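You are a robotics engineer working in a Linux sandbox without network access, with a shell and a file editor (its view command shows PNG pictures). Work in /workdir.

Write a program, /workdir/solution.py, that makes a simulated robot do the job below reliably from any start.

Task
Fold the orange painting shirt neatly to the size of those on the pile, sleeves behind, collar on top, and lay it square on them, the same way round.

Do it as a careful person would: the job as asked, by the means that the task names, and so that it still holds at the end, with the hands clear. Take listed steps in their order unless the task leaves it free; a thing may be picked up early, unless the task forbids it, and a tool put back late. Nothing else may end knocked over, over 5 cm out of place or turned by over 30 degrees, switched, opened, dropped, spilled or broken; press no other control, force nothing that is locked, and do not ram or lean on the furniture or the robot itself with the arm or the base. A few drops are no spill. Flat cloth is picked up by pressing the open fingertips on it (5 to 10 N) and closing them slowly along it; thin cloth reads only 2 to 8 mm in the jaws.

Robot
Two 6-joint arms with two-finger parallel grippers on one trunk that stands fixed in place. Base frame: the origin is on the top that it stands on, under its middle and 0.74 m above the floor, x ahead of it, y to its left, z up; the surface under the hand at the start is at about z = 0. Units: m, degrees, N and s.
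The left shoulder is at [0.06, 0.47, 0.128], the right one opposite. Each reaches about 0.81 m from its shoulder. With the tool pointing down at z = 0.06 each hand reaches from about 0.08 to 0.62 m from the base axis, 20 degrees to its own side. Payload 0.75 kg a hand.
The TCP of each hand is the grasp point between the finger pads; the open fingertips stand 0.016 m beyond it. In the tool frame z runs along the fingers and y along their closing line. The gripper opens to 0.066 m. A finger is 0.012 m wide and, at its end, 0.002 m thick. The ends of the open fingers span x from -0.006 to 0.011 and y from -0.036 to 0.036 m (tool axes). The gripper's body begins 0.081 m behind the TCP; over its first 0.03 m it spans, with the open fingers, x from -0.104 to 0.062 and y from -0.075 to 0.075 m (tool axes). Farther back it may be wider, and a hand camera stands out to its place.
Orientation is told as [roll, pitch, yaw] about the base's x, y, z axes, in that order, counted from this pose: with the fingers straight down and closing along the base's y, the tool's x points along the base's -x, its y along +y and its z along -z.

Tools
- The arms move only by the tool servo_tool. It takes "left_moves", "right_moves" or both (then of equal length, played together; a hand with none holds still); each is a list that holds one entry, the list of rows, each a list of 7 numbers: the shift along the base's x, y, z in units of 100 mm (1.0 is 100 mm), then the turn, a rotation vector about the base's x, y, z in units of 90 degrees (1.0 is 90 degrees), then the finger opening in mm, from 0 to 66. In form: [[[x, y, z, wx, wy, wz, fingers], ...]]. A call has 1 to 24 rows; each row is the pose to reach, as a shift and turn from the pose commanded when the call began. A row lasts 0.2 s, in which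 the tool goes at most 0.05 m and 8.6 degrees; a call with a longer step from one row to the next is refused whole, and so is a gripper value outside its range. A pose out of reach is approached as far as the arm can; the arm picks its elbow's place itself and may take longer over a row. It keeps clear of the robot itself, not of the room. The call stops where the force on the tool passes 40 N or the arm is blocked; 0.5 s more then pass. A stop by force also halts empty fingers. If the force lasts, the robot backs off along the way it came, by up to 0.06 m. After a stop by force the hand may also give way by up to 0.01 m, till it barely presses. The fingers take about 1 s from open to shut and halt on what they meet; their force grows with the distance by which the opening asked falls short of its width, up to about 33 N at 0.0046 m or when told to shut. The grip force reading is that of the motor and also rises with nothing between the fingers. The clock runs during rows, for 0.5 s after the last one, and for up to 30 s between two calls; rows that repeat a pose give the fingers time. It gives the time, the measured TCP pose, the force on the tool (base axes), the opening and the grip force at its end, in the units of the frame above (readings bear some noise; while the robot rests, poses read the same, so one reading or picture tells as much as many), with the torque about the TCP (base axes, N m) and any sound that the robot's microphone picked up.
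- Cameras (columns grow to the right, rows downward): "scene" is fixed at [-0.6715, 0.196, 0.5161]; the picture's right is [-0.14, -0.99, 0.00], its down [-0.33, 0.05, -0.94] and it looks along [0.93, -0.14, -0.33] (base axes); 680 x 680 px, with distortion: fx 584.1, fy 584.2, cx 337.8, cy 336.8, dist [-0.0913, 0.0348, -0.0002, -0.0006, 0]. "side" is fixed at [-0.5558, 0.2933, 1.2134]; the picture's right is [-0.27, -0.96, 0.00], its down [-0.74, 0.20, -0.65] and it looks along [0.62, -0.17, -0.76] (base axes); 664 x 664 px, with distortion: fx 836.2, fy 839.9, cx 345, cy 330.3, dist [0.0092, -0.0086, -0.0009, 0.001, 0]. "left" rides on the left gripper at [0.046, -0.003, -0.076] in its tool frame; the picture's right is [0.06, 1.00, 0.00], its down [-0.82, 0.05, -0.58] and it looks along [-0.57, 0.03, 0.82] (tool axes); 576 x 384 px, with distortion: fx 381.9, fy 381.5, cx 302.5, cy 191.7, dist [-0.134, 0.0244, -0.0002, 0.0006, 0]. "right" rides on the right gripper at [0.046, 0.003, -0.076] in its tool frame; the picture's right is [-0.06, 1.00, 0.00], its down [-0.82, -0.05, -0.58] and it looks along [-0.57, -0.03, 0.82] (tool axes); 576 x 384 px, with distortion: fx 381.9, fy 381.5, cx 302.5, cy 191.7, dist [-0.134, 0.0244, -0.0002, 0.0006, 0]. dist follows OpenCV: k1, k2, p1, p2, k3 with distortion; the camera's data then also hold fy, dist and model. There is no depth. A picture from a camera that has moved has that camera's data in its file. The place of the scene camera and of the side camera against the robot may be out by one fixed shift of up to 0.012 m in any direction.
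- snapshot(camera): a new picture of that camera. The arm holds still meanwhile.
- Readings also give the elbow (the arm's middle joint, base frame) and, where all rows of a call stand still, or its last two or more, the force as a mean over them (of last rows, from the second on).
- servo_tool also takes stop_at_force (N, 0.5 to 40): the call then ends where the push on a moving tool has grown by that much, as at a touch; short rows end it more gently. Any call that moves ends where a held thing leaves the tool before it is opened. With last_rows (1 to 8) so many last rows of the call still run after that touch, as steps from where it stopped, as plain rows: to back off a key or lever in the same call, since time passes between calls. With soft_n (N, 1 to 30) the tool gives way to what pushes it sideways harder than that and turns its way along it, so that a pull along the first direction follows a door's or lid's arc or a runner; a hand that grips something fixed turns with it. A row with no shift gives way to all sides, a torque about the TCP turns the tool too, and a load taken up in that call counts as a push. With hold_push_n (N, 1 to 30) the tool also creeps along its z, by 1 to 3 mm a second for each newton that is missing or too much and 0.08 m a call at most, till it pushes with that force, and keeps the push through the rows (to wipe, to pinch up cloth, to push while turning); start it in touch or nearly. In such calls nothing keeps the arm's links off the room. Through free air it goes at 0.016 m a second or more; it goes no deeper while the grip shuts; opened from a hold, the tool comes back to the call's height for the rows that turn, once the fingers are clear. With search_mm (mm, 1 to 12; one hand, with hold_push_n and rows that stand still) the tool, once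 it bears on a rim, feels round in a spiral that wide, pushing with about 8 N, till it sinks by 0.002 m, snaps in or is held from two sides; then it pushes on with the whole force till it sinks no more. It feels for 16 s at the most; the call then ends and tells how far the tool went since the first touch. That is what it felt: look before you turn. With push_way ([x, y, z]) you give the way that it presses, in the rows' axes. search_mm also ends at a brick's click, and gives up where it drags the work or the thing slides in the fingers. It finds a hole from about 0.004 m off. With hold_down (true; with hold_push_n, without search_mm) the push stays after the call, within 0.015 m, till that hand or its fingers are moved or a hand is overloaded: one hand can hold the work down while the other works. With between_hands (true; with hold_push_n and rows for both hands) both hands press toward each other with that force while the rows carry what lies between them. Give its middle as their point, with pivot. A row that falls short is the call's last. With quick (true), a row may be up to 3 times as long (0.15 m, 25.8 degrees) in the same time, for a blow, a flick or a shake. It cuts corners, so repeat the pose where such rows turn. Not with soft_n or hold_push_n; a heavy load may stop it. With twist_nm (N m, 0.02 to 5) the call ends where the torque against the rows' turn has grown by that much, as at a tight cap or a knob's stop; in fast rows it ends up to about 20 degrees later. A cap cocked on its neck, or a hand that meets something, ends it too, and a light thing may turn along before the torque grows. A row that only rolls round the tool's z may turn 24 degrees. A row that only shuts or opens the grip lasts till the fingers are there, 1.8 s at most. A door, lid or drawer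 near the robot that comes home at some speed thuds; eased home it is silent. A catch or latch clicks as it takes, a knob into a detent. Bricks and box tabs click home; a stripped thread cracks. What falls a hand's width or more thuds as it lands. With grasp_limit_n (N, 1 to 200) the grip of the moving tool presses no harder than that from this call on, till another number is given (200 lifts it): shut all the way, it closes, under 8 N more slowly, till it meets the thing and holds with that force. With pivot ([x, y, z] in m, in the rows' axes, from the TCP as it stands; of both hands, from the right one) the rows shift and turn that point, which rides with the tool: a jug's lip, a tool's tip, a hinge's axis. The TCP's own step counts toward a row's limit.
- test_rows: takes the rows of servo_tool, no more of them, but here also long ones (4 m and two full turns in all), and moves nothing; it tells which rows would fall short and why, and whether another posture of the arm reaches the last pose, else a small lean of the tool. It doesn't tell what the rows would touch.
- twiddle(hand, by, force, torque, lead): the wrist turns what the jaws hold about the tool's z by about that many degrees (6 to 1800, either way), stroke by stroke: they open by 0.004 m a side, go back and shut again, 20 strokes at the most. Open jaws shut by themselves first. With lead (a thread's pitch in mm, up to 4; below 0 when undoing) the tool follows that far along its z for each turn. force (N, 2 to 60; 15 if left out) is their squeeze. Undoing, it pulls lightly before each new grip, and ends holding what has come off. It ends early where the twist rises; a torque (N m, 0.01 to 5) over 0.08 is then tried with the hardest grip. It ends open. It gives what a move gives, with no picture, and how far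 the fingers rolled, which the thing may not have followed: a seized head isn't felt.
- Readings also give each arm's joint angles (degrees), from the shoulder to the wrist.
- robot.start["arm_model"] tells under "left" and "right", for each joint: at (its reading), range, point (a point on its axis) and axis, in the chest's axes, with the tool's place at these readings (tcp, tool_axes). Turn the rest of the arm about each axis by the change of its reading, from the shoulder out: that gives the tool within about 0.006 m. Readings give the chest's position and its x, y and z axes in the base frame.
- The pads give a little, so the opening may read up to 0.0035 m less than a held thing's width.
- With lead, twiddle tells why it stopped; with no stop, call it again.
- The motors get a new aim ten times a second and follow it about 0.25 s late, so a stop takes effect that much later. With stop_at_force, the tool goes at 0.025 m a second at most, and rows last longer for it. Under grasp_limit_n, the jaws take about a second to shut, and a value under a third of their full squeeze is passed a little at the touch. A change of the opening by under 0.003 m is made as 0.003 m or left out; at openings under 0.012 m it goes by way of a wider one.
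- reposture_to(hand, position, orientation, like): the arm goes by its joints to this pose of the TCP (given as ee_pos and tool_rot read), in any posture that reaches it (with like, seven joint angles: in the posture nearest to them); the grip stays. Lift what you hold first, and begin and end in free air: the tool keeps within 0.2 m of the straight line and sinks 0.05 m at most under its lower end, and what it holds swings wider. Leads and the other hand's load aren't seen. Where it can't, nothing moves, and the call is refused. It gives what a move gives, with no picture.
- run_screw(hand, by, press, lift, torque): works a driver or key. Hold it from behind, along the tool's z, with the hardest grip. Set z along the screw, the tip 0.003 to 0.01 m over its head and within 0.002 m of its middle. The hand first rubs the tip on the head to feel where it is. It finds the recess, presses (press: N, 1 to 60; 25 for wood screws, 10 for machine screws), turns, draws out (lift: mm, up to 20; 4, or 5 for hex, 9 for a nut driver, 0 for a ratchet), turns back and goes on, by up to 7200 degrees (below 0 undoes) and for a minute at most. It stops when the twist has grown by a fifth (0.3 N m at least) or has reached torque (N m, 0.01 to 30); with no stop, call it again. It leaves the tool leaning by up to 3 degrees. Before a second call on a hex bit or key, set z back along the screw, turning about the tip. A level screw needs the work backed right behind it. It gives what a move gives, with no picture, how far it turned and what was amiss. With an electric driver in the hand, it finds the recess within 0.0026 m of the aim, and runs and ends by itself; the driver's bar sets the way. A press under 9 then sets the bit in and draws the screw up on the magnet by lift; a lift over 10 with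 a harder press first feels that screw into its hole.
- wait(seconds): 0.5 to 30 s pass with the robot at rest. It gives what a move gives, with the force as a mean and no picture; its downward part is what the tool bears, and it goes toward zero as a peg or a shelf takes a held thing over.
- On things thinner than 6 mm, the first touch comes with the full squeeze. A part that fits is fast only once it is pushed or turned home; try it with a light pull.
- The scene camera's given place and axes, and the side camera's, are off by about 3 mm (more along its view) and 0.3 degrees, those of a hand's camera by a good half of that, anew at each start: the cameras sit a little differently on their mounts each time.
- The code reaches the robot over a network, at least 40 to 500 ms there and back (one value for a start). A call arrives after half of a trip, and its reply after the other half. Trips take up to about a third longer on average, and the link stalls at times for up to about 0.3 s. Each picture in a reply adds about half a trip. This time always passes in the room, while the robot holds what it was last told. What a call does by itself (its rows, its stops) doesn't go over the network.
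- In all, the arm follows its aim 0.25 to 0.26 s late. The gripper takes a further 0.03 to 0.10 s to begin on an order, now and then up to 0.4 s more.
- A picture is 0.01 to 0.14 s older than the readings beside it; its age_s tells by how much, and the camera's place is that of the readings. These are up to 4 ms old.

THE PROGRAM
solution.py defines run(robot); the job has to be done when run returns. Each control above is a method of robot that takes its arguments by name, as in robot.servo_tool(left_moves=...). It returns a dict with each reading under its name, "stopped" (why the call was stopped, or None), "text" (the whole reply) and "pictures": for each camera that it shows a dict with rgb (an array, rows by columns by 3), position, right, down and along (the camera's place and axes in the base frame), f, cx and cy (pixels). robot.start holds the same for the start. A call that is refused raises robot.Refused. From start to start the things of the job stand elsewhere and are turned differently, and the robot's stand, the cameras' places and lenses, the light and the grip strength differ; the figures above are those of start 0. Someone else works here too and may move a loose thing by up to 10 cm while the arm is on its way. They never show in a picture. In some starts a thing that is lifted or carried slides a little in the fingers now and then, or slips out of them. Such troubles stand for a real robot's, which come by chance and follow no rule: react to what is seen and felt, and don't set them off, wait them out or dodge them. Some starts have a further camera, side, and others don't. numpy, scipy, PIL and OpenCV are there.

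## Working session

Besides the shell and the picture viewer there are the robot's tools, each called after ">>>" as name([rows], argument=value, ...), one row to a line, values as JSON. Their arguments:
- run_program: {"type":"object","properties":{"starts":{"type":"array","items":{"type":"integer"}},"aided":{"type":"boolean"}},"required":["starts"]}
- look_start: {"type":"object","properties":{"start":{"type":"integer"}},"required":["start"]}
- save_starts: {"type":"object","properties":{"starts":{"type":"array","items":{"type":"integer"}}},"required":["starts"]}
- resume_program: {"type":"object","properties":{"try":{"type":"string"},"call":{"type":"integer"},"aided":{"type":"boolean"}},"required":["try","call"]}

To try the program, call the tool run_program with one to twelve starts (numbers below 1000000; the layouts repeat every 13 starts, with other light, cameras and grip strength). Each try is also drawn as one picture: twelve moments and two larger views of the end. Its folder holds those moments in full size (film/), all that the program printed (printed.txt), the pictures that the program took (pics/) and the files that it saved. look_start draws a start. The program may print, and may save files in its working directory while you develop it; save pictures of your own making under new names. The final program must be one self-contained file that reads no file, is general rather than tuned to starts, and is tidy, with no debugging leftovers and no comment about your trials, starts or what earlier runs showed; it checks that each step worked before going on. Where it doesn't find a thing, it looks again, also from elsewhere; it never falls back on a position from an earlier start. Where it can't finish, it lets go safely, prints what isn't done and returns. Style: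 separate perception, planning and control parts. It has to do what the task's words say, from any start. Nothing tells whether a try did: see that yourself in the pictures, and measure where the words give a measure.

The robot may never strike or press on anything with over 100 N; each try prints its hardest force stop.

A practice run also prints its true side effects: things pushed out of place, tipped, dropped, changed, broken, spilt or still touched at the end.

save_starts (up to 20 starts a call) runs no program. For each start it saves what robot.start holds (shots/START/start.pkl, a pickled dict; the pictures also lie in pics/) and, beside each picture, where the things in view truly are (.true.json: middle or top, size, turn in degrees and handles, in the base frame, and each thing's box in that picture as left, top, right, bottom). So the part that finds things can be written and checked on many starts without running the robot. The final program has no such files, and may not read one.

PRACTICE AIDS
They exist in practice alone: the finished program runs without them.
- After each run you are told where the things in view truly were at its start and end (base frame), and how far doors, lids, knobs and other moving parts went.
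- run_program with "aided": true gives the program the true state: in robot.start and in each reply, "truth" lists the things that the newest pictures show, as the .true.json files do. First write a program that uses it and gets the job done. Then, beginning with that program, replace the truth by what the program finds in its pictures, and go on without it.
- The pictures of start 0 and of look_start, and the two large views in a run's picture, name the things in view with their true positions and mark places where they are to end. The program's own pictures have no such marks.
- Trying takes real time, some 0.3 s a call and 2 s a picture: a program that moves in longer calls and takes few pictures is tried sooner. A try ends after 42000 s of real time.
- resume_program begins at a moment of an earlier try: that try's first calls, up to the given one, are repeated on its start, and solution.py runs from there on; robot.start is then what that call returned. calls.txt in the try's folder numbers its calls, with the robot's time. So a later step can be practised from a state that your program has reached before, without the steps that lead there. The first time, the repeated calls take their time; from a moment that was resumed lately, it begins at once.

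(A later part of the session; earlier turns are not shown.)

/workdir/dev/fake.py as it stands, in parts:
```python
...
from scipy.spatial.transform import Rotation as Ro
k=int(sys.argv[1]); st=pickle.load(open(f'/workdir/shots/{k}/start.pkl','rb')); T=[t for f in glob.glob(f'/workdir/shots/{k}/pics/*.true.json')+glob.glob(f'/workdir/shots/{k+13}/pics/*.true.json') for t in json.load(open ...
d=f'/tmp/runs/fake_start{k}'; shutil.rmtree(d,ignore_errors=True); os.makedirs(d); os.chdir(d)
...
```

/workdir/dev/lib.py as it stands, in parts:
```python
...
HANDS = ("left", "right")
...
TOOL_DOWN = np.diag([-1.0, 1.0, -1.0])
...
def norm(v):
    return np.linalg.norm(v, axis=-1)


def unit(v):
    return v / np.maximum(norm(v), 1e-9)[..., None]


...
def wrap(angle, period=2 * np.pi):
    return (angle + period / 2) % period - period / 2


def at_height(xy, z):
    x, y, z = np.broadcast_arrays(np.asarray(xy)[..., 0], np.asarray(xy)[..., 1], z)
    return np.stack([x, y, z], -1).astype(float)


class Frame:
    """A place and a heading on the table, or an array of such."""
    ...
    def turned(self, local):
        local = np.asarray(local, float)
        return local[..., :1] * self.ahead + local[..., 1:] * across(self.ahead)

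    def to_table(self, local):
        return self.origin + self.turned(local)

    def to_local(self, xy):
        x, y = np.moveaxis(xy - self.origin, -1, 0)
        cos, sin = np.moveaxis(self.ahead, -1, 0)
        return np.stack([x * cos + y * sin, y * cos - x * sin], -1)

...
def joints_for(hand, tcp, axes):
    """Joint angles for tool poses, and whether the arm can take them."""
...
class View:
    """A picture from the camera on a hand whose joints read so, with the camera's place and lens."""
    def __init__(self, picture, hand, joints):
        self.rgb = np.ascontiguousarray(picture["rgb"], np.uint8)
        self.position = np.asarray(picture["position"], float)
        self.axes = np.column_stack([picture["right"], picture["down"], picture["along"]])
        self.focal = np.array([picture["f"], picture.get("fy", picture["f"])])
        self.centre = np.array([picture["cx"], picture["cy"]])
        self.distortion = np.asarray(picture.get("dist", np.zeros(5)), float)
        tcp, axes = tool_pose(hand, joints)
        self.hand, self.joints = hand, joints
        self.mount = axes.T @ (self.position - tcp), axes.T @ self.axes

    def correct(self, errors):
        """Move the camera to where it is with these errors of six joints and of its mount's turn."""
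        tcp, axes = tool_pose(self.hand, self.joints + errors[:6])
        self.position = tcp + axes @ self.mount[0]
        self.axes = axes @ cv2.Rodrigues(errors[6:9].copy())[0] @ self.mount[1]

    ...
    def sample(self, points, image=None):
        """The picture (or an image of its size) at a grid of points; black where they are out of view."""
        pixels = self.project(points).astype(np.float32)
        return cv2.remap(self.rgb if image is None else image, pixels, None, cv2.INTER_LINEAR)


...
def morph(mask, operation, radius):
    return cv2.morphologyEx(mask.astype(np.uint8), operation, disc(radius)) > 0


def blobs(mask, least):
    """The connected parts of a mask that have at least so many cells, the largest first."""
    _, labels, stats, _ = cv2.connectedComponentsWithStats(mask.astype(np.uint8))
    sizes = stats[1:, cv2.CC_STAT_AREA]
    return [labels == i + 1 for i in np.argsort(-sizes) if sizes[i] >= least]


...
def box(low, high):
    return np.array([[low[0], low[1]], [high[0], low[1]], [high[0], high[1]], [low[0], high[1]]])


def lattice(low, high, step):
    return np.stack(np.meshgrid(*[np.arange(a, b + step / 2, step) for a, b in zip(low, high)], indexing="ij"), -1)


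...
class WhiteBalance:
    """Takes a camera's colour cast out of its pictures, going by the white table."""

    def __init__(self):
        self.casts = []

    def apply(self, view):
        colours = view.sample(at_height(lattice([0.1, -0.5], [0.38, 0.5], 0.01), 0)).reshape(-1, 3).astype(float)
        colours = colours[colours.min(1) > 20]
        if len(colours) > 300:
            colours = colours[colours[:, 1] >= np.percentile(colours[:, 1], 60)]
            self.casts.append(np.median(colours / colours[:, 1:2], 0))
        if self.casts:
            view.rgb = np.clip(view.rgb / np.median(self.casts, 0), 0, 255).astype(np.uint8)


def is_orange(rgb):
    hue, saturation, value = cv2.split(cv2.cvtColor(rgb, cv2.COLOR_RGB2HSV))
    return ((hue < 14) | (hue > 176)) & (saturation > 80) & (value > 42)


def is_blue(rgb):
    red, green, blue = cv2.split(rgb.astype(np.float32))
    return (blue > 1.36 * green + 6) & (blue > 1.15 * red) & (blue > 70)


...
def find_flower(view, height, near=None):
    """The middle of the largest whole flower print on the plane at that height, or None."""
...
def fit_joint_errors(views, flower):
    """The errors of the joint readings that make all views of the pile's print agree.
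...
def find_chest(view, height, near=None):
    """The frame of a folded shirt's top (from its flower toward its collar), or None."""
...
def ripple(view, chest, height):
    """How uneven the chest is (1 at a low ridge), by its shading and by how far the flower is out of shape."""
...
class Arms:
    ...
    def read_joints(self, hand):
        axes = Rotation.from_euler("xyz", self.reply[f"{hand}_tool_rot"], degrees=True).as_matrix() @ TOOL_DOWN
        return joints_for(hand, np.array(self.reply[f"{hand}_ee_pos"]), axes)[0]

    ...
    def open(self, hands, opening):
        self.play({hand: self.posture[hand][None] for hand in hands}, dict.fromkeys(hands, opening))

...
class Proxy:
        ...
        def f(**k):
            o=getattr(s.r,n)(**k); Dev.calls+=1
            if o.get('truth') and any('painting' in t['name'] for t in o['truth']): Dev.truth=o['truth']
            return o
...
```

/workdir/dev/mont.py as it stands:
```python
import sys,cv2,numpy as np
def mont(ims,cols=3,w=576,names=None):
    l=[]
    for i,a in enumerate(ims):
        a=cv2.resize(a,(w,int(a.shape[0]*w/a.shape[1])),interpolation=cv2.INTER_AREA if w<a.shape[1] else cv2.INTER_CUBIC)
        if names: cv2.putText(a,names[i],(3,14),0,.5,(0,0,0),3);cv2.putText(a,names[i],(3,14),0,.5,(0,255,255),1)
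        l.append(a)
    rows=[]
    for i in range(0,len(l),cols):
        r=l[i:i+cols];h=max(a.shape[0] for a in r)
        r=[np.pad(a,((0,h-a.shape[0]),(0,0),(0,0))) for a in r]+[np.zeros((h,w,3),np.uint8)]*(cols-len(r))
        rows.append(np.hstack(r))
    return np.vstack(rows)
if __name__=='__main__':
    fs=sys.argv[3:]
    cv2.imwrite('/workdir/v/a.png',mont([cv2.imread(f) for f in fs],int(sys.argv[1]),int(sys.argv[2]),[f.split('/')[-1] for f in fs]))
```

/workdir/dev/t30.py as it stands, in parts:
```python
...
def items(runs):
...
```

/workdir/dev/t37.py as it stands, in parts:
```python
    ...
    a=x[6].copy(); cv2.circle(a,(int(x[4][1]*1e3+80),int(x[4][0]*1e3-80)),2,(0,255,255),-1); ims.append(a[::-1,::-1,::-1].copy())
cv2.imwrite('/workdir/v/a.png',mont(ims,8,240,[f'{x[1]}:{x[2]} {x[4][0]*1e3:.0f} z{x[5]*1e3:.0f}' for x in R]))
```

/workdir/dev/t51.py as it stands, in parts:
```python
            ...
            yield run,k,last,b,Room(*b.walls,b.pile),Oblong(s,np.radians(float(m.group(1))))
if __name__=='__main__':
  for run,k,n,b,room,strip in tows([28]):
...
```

```bash
cd /workdir/dev; cat > meas.py <<'E'
import sys,glob,pickle,json,re,os
from ld import *
def views_of(run,k):
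    S=pickle.load(open(f'/workdir/shots/{k}/start.pkl','rb')); mount={}
    for h in HANDS:
        ax=Rotation.from_euler('xyz',S[h+'_tool_rot'],degrees=True).as_matrix()@TOOL_DOWN
        q=joints_for(h,np.array(S[h+'_ee_pos']),ax)[0]; mount[h]=View(S['pictures'][h],h,q).mount
    fs=sorted(glob.glob(f'/workdir/runs/{run:03d}_start{k}/pics/*.png'),key=lambda f:int(os.path.basename(f).split('_')[0]))
    fs=[f for f in fs if not os.path.basename(f).startswith('000')]
    def load(f):
        h=f.split('_')[-1][:-4]; p=json.load(open(f[:-3]+'json')); p['rgb']=cv2.imread(f)[...,::-1]
        A=np.column_stack([p['right'],p['down'],p['along']]); u,_,vt=np.linalg.svd(A@mount[h][1].T); ax=u@vt
        v=View(p,h,joints_for(h,np.array(p['position'])-ax@mount[h][0],ax)[0]); v.no=int(os.path.basename(f).split('_')[0]); return v
    return fs,load
def calibrated(run,k,pile0):
    fs,load=views_of(run,k); c=f'/tmp/cal_{run}_{k}.pkl'
    if not os.path.exists(c):
        V=[load(f) for f in fs[2:24]]; bal={h:WhiteBalance() for h in HANDS}
        for v in V: bal[v.hand].apply(v)
        fl=next(x for x in (find_flower(v,.036,pile0) for v in V) if x is not None)
        e,fl,ag=fit_joint_errors(V,at_height(fl,.036)); pickle.dump((e,fl,{h:b.casts for h,b in bal.items()},len(ag)),open(c,'wb'))
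    e,fl,casts,n=pickle.load(open(c,'rb'))
    def get(f):
        v=load(f); v.correct(e[v.hand]); b=WhiteBalance(); b.casts=list(casts[v.hand]); b.apply(v); return v
    return fs,get,fl,n
def report(run,E):
    ims=[]
    for k,(p0,y0,p1,y1,nape) in E.items():
        fs,get,fl,n=calibrated(run,k,np.array(p0)); 
        def fr(p,y):
            a=np.radians(y+90); return Frame(np.array(p),a)
        F0,F=fr(p0,y0),fr(p1,y1)
        # the flower's place on the true pile anchors the calibration
        off=F0.to_local(fl[:2])-FL
        v=get(fs[-1]); loc=lattice([-.16,-.16],[.16,.16],.0005); shift=F0.turned(off)
        rgb=v.sample(at_height(F.to_table(loc)+shift,fl[2]+.018))
        m=ndimage.binary_fill_holes(blobs(morph(is_orange(rgb)|is_blue(rgb)|(norm(loc-[-.055,0])<.04),cv2.MORPH_OPEN,2),1)[0])
        white=(rgb.min(-1)>.7*rgb.max(-1))
        m=polygon(m); P=loc[m]
        lo,hi=P.min(0),P.max(0); N=F.to_local(np.array(nape))
        rows=np.abs(loc[:,0,0])<.085; cols=np.abs(loc[0,:,1])<.075
        def edges(mm,ax): return np.array([[ax[r].min(),ax[r].max()] for r in mm])
        ey=edges(m[rows],loc[0,:,1]); ex=edges(m[:,cols].T,loc[:,0,0]); my=np.median(ey,0); mx=np.median(ex,0)
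        rect=cv2.minAreaRect(np.float32(P*1e3)); fill=m.sum()*.25/(rect[1][0]*rect[1][1])
        ch=find_chest(v,fl[2]+.03,F.origin); ang=np.degrees(wrap(ch.angle-F.angle)) if ch else np.nan
        r=lambda a:np.round(np.array(a)*1e3).astype(int).tolist()
        print(k,k%13,'cal',n,r(off),'size',r(hi-lo),'beyond rear,right,front,left',r(np.r_[-lo-H,hi-H]),'median edges',r([-mx[0]-H[0],-my[0]-H[1],mx[1]-H[0],my[1]-H[1]]),'nape',r(N),f'chest turn {ang:.0f} box turn {wrap(rect[2],90):.0f} fill {fill:.2f} ripple {ripple(v,ch,fl[2]+.036):.2f}')
        a=rgb[...,::-1].copy(); px=lambda p:np.int32((np.asarray(p)+.16)[...,::-1]/.0005)
        cv2.polylines(a,[px(box(-H,H))],True,(0,255,0),1); cv2.polylines(a,[px(box(-H-.015,H+.015))],True,(255,0,0),1); cv2.circle(a,tuple(px(N).tolist()),5,(0,255,255),-1)
        ims.append(np.ascontiguousarray(a[::-1,::-1]))
    cv2.imwrite('/workdir/v/a.png',mont(ims,4,480,[str(k) for k in E]))
def polygon(m):
    """close the bay that the white print leaves at the rear"""
    h=np.zeros(m.shape,np.uint8); cv2.fillPoly(h,[cv2.convexHull(np.argwhere(m)[:,::-1].astype(np.int32))],1)
    rear=np.arange(len(m))[:,None]<330; mid=np.abs(np.arange(m.shape[1])-320)<150
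    return m|((h>0)&rear&mid)
H=np.array([.1145,.0945]); FL=np.array([-.0655,0])
E29={110:([.219,.263],93,[.219,.258],93,[.11,.27]),111:([.192,-.236],-80,[.191,-.233],-81,[.299,-.204]),112:([.283,-.279],-80,[.283,-.279],-80,[.389,-.247]),
113:([.279,-.297],-108,[.279,-.296],-107,[.384,-.318]),114:([.213,-.253],-62,[.212,-.25],-63,[.308,-.2]),115:([.154,.21],77,[.154,.21],77,[.053,.23]),
116:([.099,.221],119,[.099,.214],111,[-.004,.184]),117:([.241,-.158],-83,[.243,-.166],-97,[.353,-.14]),118:([.136,-.265],-100,[.136,-.265],-100,[.237,-.262]),
119:([.21,.249],77,[.209,.247],77,[.106,.248]),120:([.29,-.299],-64,[.289,-.298],-65,[.394,-.242]),121:([.28,-.243],-118,[.28,-.241],-117,[.385,-.276])}
if __name__=='__main__': report(29,E29)
E
time ./py meas.py
```

```text
110 6 cal 18 [-6, 4] size [233, 206] beyond rear,right,front,left [-5, 22, 8, -5] median edges [-7, 13, -4, -6] nape [108, -18] chest turn -3 box turn -2 fill 0.88 ripple 0.54
111 7 cal 18 [0, 0] size [229, 188] beyond rear,right,front,left [-7, -6, 6, 5] median edges [-7, -7, -2, 0] nape [111, 12] chest turn 3 box turn 0 fill 0.92 ripple 0.49
112 8 cal 15 [7, 0] size [231, 194] beyond rear,right,front,left [-9, 1, 10, 4] median edges [-11, -6, -3, 0] nape [110, 13] chest turn 3 box turn 3 fill 0.88 ripple 0.74
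113 9 cal 17 [-6, -2] size [234, 205] beyond rear,right,front,left [-1, 14, 5, 2] median edges [-2, 10, -4, -1] nape [107, 10] chest turn 4 box turn 1 fill 0.90 ripple 0.50
114 10 cal 17 [-1, 2] size [228, 205] beyond rear,right,front,left [-6, 4, 5, 12] median edges [-8, 0, -5, 8] nape [108, 1] chest turn 2 box turn -2 fill 0.87 ripple 0.71
115 11 cal 18 [4, -1] size [231, 204] beyond rear,right,front,left [-1, 7, 3, 8] median edges [-1, 3, -10, 3] nape [103, 3] chest turn 3 box turn 2 fill 0.91 ripple 0.51
116 12 cal 18 [0, 1] size [241, 195] beyond rear,right,front,left [3, 5, 8, 1] median edges [0, -4, -3, -8] nape [107, -9] chest turn -5 box turn -3 fill 0.90 ripple 0.92
117 0 cal 18 [-2, 3] size [231, 223] beyond rear,right,front,left [-9, 16, 11, 17] median edges [-11, 9, 2, 8] nape [106, 39] chest turn 12 box turn 3 fill 0.82 ripple 0.64
118 1 cal 16 [-7, 1] size [239, 210] beyond rear,right,front,left [10, 12, -1, 9] median edges [4, 7, -14, -2] nape [99, 20] chest turn 5 box turn 6 fill 0.88 ripple 1.00
119 2 cal 18 [-2, -5] size [245, 202] beyond rear,right,front,left [7, 5, 8, 7] median edges [6, -6, -7, -4] nape [101, 22] chest turn 7 box turn 6 fill 0.90 ripple 0.80
120 3 cal 16 [1, -2] size [237, 196] beyond rear,right,front,left [-9, 9, 17, -2] median edges [-16, 5, 5, -4] nape [119, 6] chest turn 6 box turn 3 fill 0.84 ripple 0.80
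121 4 cal 18 [0, 1] size [242, 204] beyond rear,right,front,left [1, 11, 12, 4] median edges [0, 8, -2, -4] nape [109, 16] chest turn 5 box turn 2 fill 0.87 ripple 0.57
real	0m48.047s
user	0m36.296s
sys	0m4.583s
```

View /workdir/v/a.png

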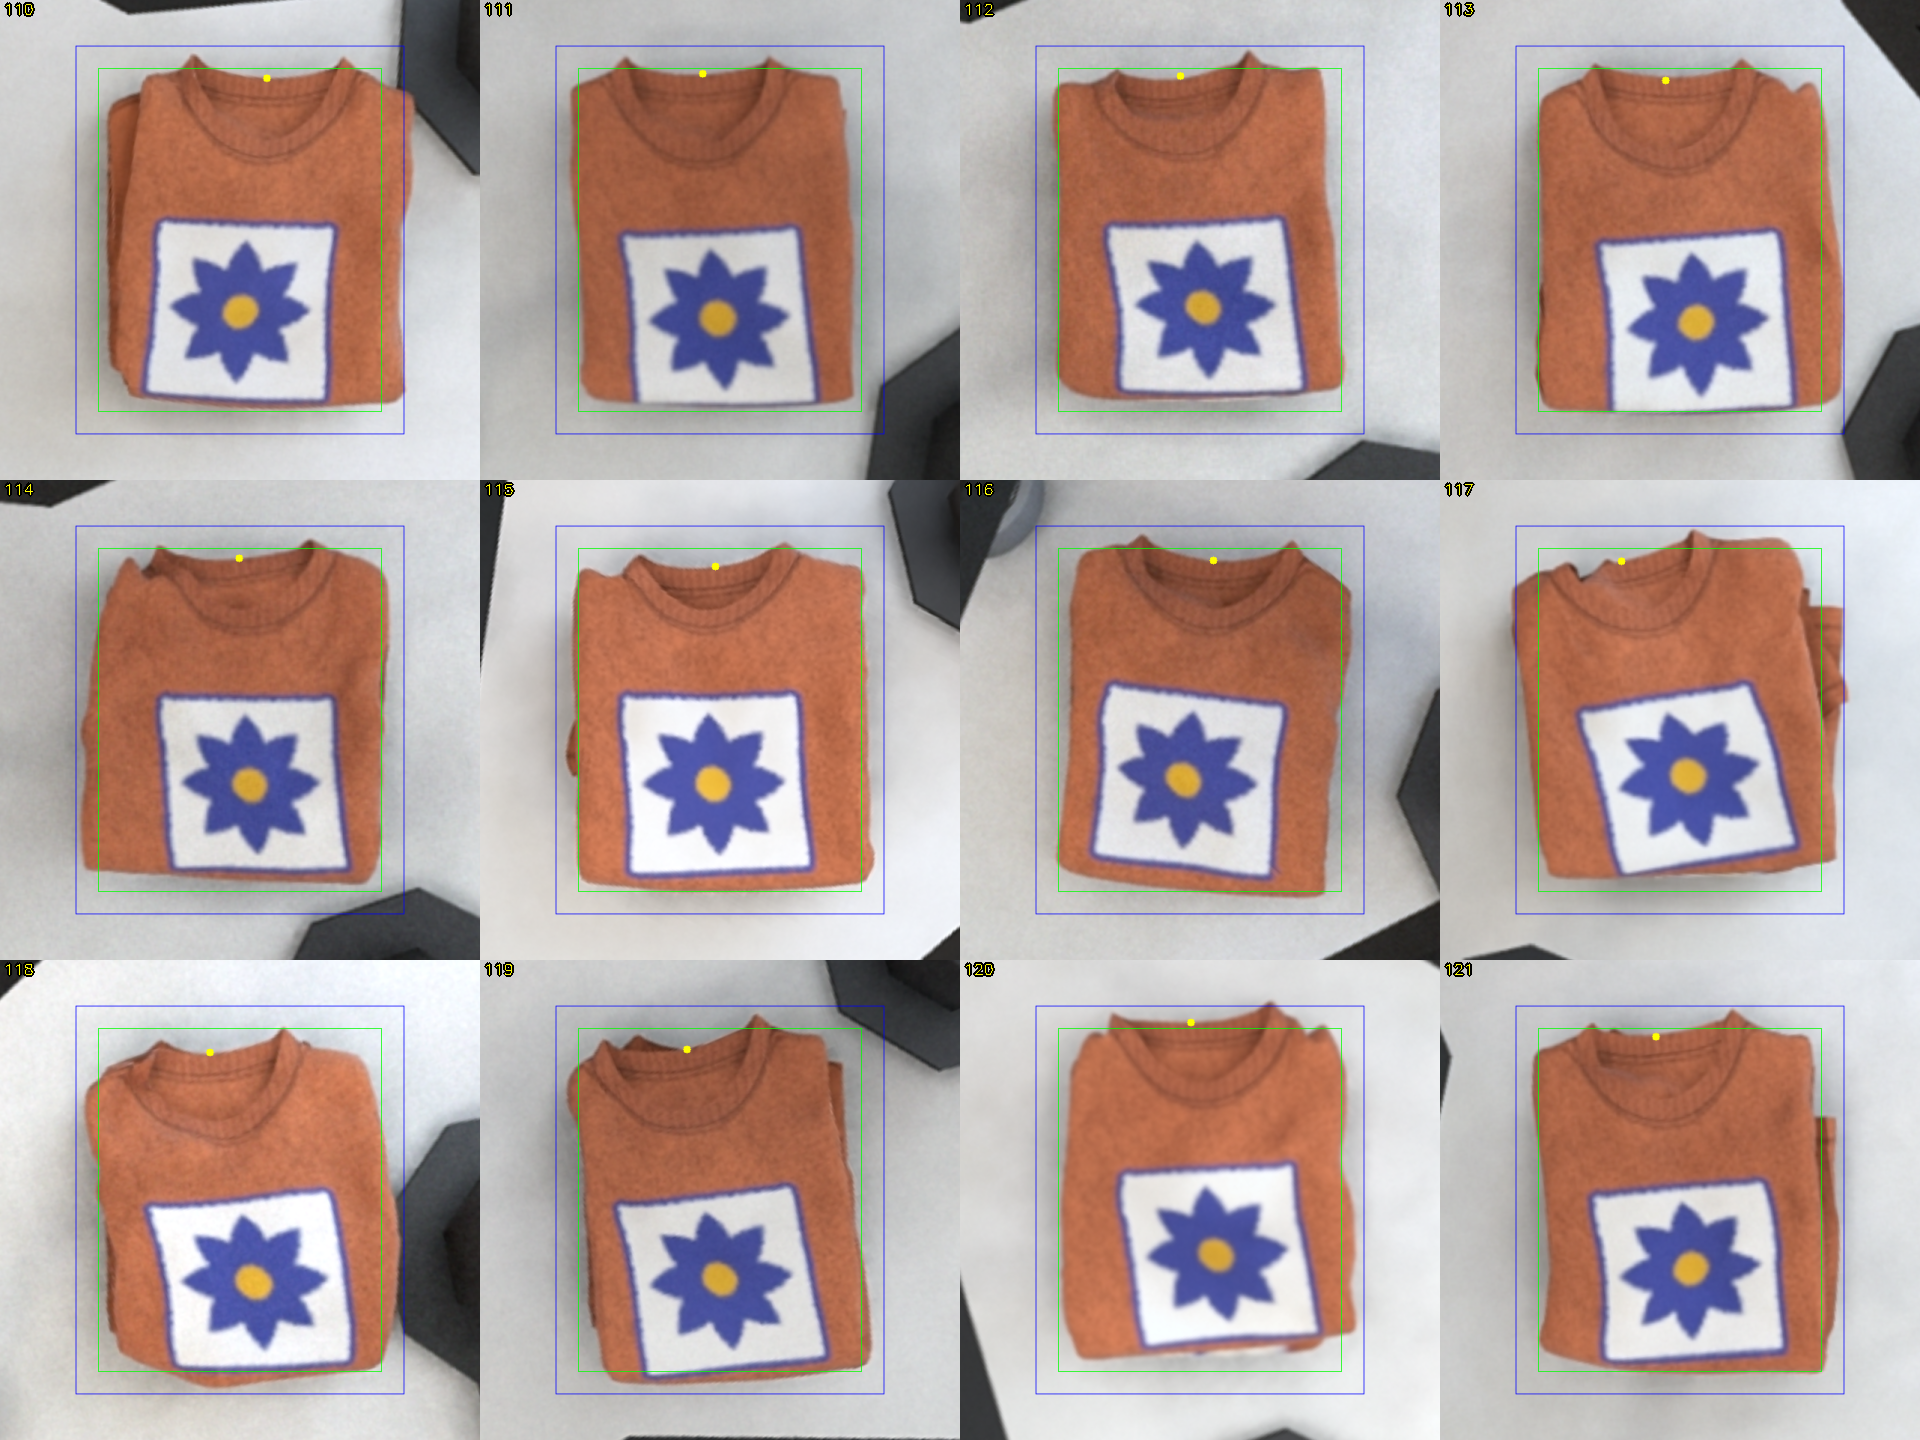

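```bash
cd /workdir/dev; cat > t52.py <<'E'
from meas import *
for k in map(int,sys.argv[1:]):
    p0,y0,p1,y1,nape=E29[k]; fs,get,fl,n=calibrated(29,k,np.array(p0)); F0=Frame(np.array(p0),np.radians(y0+90)); out=[]
    for f in fs[20:]:
        v=get(f)
        if unit(v.position-fl)[2]<.9: continue
        c=find_chest(v,fl[2],fl[:2])
        if c and norm(c.origin-fl[:2])<.05: out.append(f"{v.no}{v.hand[0]}:{(F0.turned(np.eye(2))@(c.origin-fl[:2])*1e3).round().astype(int).tolist()}{np.degrees(wrap(c.angle-F0.angle)):+.0f}".replace(' ',''))
    print(k,'true turn',y1-y0,' '.join(out))
E
./py t52.py 117 116 110
```

```text
117 true turn -14 45r:[-1,-1]+1 61r:[0,0]+0 76r:[0,0]+0 90r:[0,0]+0 107r:[0,0]+0 124r:[0,0]+0 140r:[0,-1]+0 156r:[0,0]+0 172r:[0,-1]+0 199r:[0,0]+0 221r:[0,0]+0 248r:[3,-9]+4 252r:[2,-9]+4 274r:[-1,4]-1 278l:[-1,6]-1 288r:[0,6]-1 300r:[0,6]-1 312r:[-1,4]-1 327r:[-2,6]-1 350l:[-1,6]-1 352r:[-1,5]-1 373r:[3,9]-14 389r:[3,8]-14 404r:[4,7]-14 431r:[12,2]-13 435r:[12,2]-13 445r:[10,8]-13 456r:[3,7]-14 467r:[3,8]-14 479r:[3,8]-14 491r:[3,7]-14 502r:[3,8]-14 516r:[3,7]-14 530r:[3,8]-14 541r:[3,8]-14 556r:[3,8]-14 571r:[3,8]-14 583r:[3,8]-14 598r:[3,8]-14 612r:[3,8]-14 637l:[2,9]-14 639r:[3,8]-14 668r:[3,8]-14 693r:[27,-5]-2
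116 true turn -8 44l:[0,1]+1 59l:[0,1]+1 74l:[0,0]+1 90l:[0,-1]+1 105l:[0,-1]+1 120l:[0,-1]+1 136l:[0,-1]+1 152l:[0,0]+1 170l:[0,0]+1 198l:[0,-1]+1 222l:[4,15]-7 249l:[30,23]-13
110 true turn 0 45l:[0,0]+0 60l:[0,0]+0 76l:[0,0]+0 90l:[0,0]+0 102l:[0,0]+0 117l:[0,0]-0 133l:[1,0]+0 149l:[1,0]-0 163l:[0,0]+0 192l:[0,0]+0 223l:[0,0]+0 239l:[0,0]+0 255l:[0,0]+0 264l:[0,0]+0 276l:[0,-1]+0 288l:[0,0]+0 300l:[0,0]+0 314l:[0,0]+0 326l:[0,0]+0 339l:[1,0]-0 352l:[0,0]-0 366l:[0,0]+0 381l:[1,0]-0 406l:[0,0]+0 428l:[1,0]-0 463l:[17,3]-3
```

```bash
cd /workdir; ls; ls src dev | head -150; wc -l src/*; cmp solution.py dev/final_029.py && echo same
```

```text
__pycache__
dev
pics
runs
shots
solution.py
src
src_023
src_027
src_028
start0
v
dev:
base0.py
build.sh
cal1.pkl
cal1.py
cal2.py
e1.py
e2.py
e3.py
e4.py
e5.py
e6.py
ed.py
fake.py
fakeall.sh
final_029.py
fsum.sh
geo.py
hooks.py
ld.py
lib.py
log.txt
meas.py
mont.py
p_.py
pick.py
pin.py
pin2.py
pk.sh
py
roll.py
rs.sh
sag.py
seq.py
sum.sh
t1.py
t10.py
t11.py
t12.py
t13.py
t14.py
t15.py
t16.py
t17.py
t18.py
t19.py
t2.py
t20.py
t21.py
t22.py
t23.py
t24.py
t25.py
t26.py
t27.py
t28.py
t29.py
t3.py
t30.py
t31.py
t32.py
t33.py
t34.py
t35.py
t36.py
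t37.py
t38.py
t39.py
t4.py
t40.py
t41.py
t42.py
t43.py
t44.py
t45.py
t46.py
t47.py
t48.py
t49.py
t5.py
t50.py
t51.py
t52.py
t6.py
t7.py
t8.py
t9.py
t_body.py
t_body2.py
t_body3.py
t_body4.py
t_reach.py
t_spots.py
t_tmp.py
tr.sh
x1.py
x10.py
x2.py
x3.py
x4.py
x5.py
x6.py
x7.py
x8.py
x9.py
x_common.py

src:
00_geometry.py
10_seeing.py
12_bench.py
14_shirt.py
20_reach.py
25_moves.py
27_folds.py
30_control.py
40_job.py
   205 src/00_geometry.py
   189 src/10_seeing.py
   125 src/12_bench.py
   387 src/14_shirt.py
   266 src/20_reach.py
   331 src/25_moves.py
   198 src/27_folds.py
   214 src/30_control.py
   300 src/40_job.py
  2215 total
same
```

```bash
cd /workdir; cat src/40_job.py
```

```text
# ======================================================================================
# The job: look, act and check, step by step
# ======================================================================================

MOST_ATTEMPTS, MOST_MOVES = 30, 100
# A shirt on the pile is not taken off again unless so many moves are left.
MOVES_TO_REDO = 25


class Job:
    def __init__(self, robot):
        self.arms = Arms(robot)
        self.bench = None
        self.cameras = {hand: self.arms.view(hand) for hand in HANDS}
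        self.lookouts = {hand: Lookouts(view, self.arms.room) for hand, view in self.cameras.items()}
        self.sight = self.expected = None
        self.moves = self.misses = 0
        self.stacked = False

    def ease(self):
        """By how much (m) the checks' own margins are given up as the work drags on."""
        return 0.004 * np.clip((self.moves - 16) / 44, 0, 1)

    def bite(self):
        """How far inside its edge the cloth is pinched: farther after a miss."""
        return BITE + 0.005 * min(self.misses, 2)

    def view_of(self, points, used, hands=HANDS):
        """A picture of as many of the points as one camera can see, from another posture than those used."""
        points = points.reshape(-1, 3)
        points = points[::len(points) // 300 + 1]
        offers = {hand: self.lookouts[hand].best(points, self.arms.posture[hand], used.get(hand, [])) for hand in hands}
        hand = max(offers, key=lambda hand: offers[hand][0])
        used.setdefault(hand, []).append(offers[hand][1])
        with contextlib.suppress(Trouble):
            self.arms.take_up({hand: offers[hand][1]})
        return self.arms.view(hand)

    def search_pile(self):
        """Look over the table for the pile, with further looks at any chest that shows only in part."""
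        used, spots = {}, ([0.22, 0.25], [0.22, 0.25], [0.1, 0.2], [0.35, 0.3], [0.3, 0.1], [0.35, 0.45])
        for spot, hand in itertools.product(spots, HANDS):
            area = np.multiply(spot, [1, SIDE[hand]]) + lattice([-0.2, -0.17], [0.2, 0.17], 0.03)
            for _ in range(3):
                view = self.view_of(at_height(area, 0), used, [hand])
                pile, chest = find_pile([view], USUAL_PILE_HEIGHT), find_chest(view, USUAL_PILE_HEIGHT)
                if pile:
                    return pile
                if chest is None:
                    break
                area = chest.to_table(lattice([-0.09, -0.14], [0.23, 0.14], 0.02))
        raise Trouble("the pile of folded shirts was not found")

    def calibrate(self):
        """Find the errors of the arms' readings on the pile's print; gives the views taken and the print's place."""
        for seed in range(4):
            flower = at_height(self.search_pile().frame.origin, USUAL_PILE_HEIGHT)
            postures = [calibration_postures(self.cameras[hand], flower, self.arms.room, seed) for hand in HANDS]
            views = []
            for pair in zip(*postures):
                self.arms.take_up(dict(zip(HANDS, pair)))
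                views += [self.arms.view(hand) for hand in HANDS]
            errors, flower, agreeing = fit_joint_errors(views, flower)
            if all(sum(view.hand == hand for view in agreeing) >= 6 - (seed > 0) for hand in HANDS):
                self.arms.set_errors(errors)
                return agreeing, flower
        raise Trouble("the views of the pile do not agree")

    def settle_in(self):
        """Get to know the arms, the pile and the table."""
        views, flower = self.calibrate()
        for x, hand in itertools.product((-0.1, 0.5), HANDS):
            area = np.array([x, 0.2 * SIDE[hand]]) + lattice([-0.18, -0.08], [0.18, 0.08], 0.02)
            views.append(self.view_of(at_height(area, 0), {}, [hand]))
        self.bench = Bench(find_pile(views, flower[2], flower[:2]) or self.search_pile(), find_table_ends(views))
        self.arms.room = Room(*self.bench.walls, self.bench.pile)
        self.expected = box([0.05, 0], [0.35, 0.35 * self.bench.side])

    def chest_on(self, corners, height, near):
        """The chest of the folded shirt that lies about there, or None; and the view that shows it."""
        used, depth = {}, depth_inside(polygon_mask(corners))
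        for margin in (0.025, 0.08, 0.14):
            view = self.view_of(at_height(MAP_XY[depth > -margin], height), used, [self.bench.stacker])
            chest = find_chest(view, height, near)
            if chest:
                break
        return chest, view

    def check_pile(self):
        """Look whether the pile has moved. False if its top is not to be seen."""
        pile = self.bench.pile
        chest, _ = self.chest_on(pile.corners(), pile.height, pile.frame.origin)
        pile.frame = chest or pile.frame
        return chest is not None

    def survey(self, height):
        """Take pictures until the whole silhouette of the shirt is known, or the whole table is seen."""
        self.sight, used = Sight(self.bench, height), {}
        wanted = (depth_inside(polygon_mask(hull(self.expected))) > -0.02) & self.sight.ground
        for _ in range(7):
            self.sight.add(self.view_of(at_height(MAP_XY[wanted if wanted.any() else self.sight.ground], height), used))
            wanted = self.sight.gaps()
            if wanted.sum() < 25:
                break
        if self.sight.cloth is not None:
            self.expected = self.sight.outline
        return self.sight

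    def look(self, height=0.008):
        if self.survey(height).share() < 0.1:
            raise Trouble("the shirt is not where it was left")
        return self.sight

    def take_hold(self, move):
        """Pinch the cloth where a move begins. False if that failed, which leaves the cloth as it lay."""
        try:
            self.arms.approach(move)
        except Trouble:
            self.let_go()
            return False
        self.arms.pinch(move, 9 if self.misses else 7)
        if all(self.arms.holds(hand, move.thickness * 0.88 ** self.misses) for hand in move.hands):
            return True
        self.arms.back_out(move)
        return False

    def act(self, move):
        """Carry out a move; False if the hands got no hold."""
        if move is None:
            raise Trouble("the shirt is out of reach")
        self.moves += 1
        if not self.take_hold(move):
            self.misses += 1
            return False
        if move.hem:
            self.arms.follow(move, np.r_[move.pinch + 1:move.pause + 1], 0)
            hem = find_hem([self.arms.view(hand) for hand in HANDS], self.bench.pile, move.hem)
            if hem:
                first_possible(move.aim_at, [[hem]], 1)
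        try:
            self.arms.finish(move)
        except Trouble:
            if any(self.arms.opening[hand] == 0 for hand in move.hands):
                raise
            self.let_go()
        self.expected, self.misses, self.arms.room.caution = move.outcome, 0, 0.0
        return True

    def insist(self, plan):
        """Carry out what plan makes of the newest sight of the shirt, looking again after a missed pinch."""
        for _ in range(3):
            if self.act(plan(self.sight, self.bite())):
                return
            self.look(self.sight.height)
        raise Trouble("the fingers got no hold on the cloth")

    def set_down(self, hand):
        """Lift what one hand holds high, lest it slide off the table, and lower it on the table's free half."""
        def by_way_of(height, share):
            if self.arms.holds(hand):
                self.arms.lead(hand, [at_height(spot * [1, share], height), at_height(spot, 0.05)])

        spot = np.array([0.22, self.bench.side * (0.26 if hand == self.bench.folder else 0.14)])
        with contextlib.suppress(Trouble):
            self.arms.go({OTHER[hand]: PARKED})
        first_possible(by_way_of, itertools.product((0.52, 0.42, 0.3), (0.3, 0.7)), 6)

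    def let_go(self):
        """Put down what the hands still hold, and lift them clear."""
        arms, bench = self.arms, self.bench
        holding = [hand for hand in HANDS if arms.holds(hand)]
        for hand in sorted(HANDS, key=lambda hand: (hand in holding, bool(bench) and hand == bench.folder)):
            if hand in holding and arms.opening[OTHER[hand]] > 0 and arms.tip(hand)[2] > 0.05:
                self.set_down(hand)
            try:
                arms.open([hand], max(arms.opening[hand], 30))
                if arms.tip(hand)[2] < 0.12:
                    arms.lead(hand, [at_height(arms.tip(hand), 0.13)])
            except Trouble:
                arms.drop(hand)

    def spread(self):
        """Work the shirt open until it lies flat on its front; gives how it lies."""
        unfolding = Unfolding(self.bench, self.arms.room, self.moves)
        while self.moves < MOST_MOVES:
            covered = self.stacked or not self.check_pile()
            sight, self.stacked = self.survey(0.004), False
            if covered and sight.share() < 0.1:
                self.stacked = not self.act(plan_clearing(self.bench, self.arms.room)) and self.misses < 3
                continue
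            if sight.cloth is None:
                raise Trouble("the shirt was not found")
            lie = fit_flat(sight)
            if is_flat(sight, lie, self.ease()) and not sight.shows_print():
                return lie
            stage, move = unfolding.choose(sight, self.bite(), lie, self.misses // 2)
            if self.act(move):
                unfolding.note(stage, move)
        raise Trouble("the shirt would not lie flat")

    def fold_sides(self, lie):
        """Fold both sides with their sleeves onto the back; gives the heading of the strip that this makes."""
        bench = self.bench
        for sign in np.sign(lie.frame.ahead[1]) * np.array([-1, 1]):
            fold = side_fold(lie, sign, bench.pile.width)
            self.insist(lambda sight, bite: plan_side_fold(bench, self.arms.room, sight, bite, lie, sign, fold))
            lie = Lie(lie.frame, lie.folds + [fold], lie.strain).refined(self.look()).refined(self.sight)
            if not is_flat(self.sight, lie, 0.007 + self.ease()):
                raise Trouble("a side did not stay folded in")
        strip = Oblong(self.sight, lie.frame.angle)
        if abs(strip.width - bench.pile.width + 0.005) > 0.019 + self.ease() or strip.bulge > 0.02:
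            raise Trouble("the sides are not folded to the pile's width")
        return strip.frame.angle

    def fold_in_half(self, angle):
        """Fold the collar end of the strip over its hem; gives the lane that the collar had in the strip."""
        bench, room = self.bench, self.arms.room
        self.check_pile()
        self.insist(lambda sight, bite: plan_towing(bench, room, Oblong(sight, angle), bite))
        strip = Oblong(self.look(), angle)
        if abs(strip.width - bench.pile.width) > 0.03 or abs(wrap(strip.frame.angle - angle)) > 0.25:
            raise Trouble("the sides came open")
        self.insist(lambda sight, bite: plan_half_fold(bench, room, Oblong(sight, angle), bite))
        return strip.collar_lane

    def square_up(self, strip_lane):
        """Inspect the folded shirt on the table and set its upper half right if need be; gives the packet."""
        pile = self.bench.pile
        for attempt in range(3):
            self.check_pile()
            rim = hull(self.look(PACKET_HEIGHT / 2).outline)
            chest, view = self.chest_on(rim, PACKET_HEIGHT, rim[np.argmax(pile.distance(rim))])
            packet = chest and Packet(self.sight, chest, view, strip_lane)
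            if not (packet and packet.is_sound(pile, self.ease())):
                break
            last = attempt == 2 or not can_refold(packet)
            if packet.is_square(pile, self.ease() + 0.003 * last):
                return packet
            if last:
                break
            self.act(plan_refolding(self.bench, self.arms.room, packet, self.bite()))
        raise Trouble("the shirt is not folded like the others")

    def carry(self, packet):
        """Lay the folded shirt on the pile, looking for it again after a missed pinch."""
        for _ in range(3):
            move = plan_carrying(self.bench, self.arms.room, packet, self.bite())
            self.stacked = move is not None
            if self.act(move):
                return
            self.stacked = False
            chest, _ = self.chest_on(packet.frame.to_table(packet.corners()), PACKET_HEIGHT, packet.chest.origin)
            if chest is None:
                break
            packet.follow(chest)
        raise Trouble("the fingers got no hold on the folded shirt")

    def smooth(self):
        """Stroke the waves out of the shirt on the pile, as far as the hands can."""
        for station in SMOOTHING_STATIONS:
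            try:
                self.arms.smooth(plan_smoothing(self.bench, self.arms.room, station))
            except Trouble:
                self.let_go()

    def stack(self, strip_lane):
        """Lay the folded shirt on the pile and see that it lies neat and square on it."""
        pile, packet = self.bench.pile, self.square_up(strip_lane)
        self.carry(packet)
        self.smooth()
        chest, view = self.chest_on(pile.corners(), pile.height + PACKET_HEIGHT, pile.frame.origin)
        if chest is None or packet.collar_kept(view, chest, pile.height) < 0.85 - 60 * self.ease():
            raise Trouble("its chest and collar do not show on the pile")
        if ripple(view, chest, pile.height + PACKET_HEIGHT) > 1.2 + 100 * self.ease():
            raise Trouble("its chest is not smooth")
        packet.follow(chest)
        target, middle = place_on_pile(pile, packet), [packet.length / 2, 0]
        shift = np.abs(target.to_local(packet.frame.to_table(middle)) - middle).max()
        askew = 0.13 * abs(wrap(packet.frame.angle - target.angle))
        if max(overhang(view, pile), shift, askew) > 0.017 + self.ease():
            raise Trouble("the shirt does not lie square on the pile")


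def run(robot):
    job = Job(robot)
    for _ in range(MOST_ATTEMPTS):
        try:
            if job.bench is None:
                job.settle_in()
            job.stack(job.fold_in_half(job.fold_sides(job.spread())))
            fault = None
        except (Trouble, ValueError, IndexError) as trouble:
            fault = trouble
            job.let_go()
        if fault is None or job.moves >= MOST_MOVES - MOVES_TO_REDO * job.stacked:
            break
        print(f"Starting over after {job.moves} moves, as {fault}.")
    with contextlib.suppress(Trouble):
        job.arms.take_up({})
    print(f"Not done: the shirt is not folded and on the pile, as {fault}." if fault else "The shirt lies on the pile.")
```

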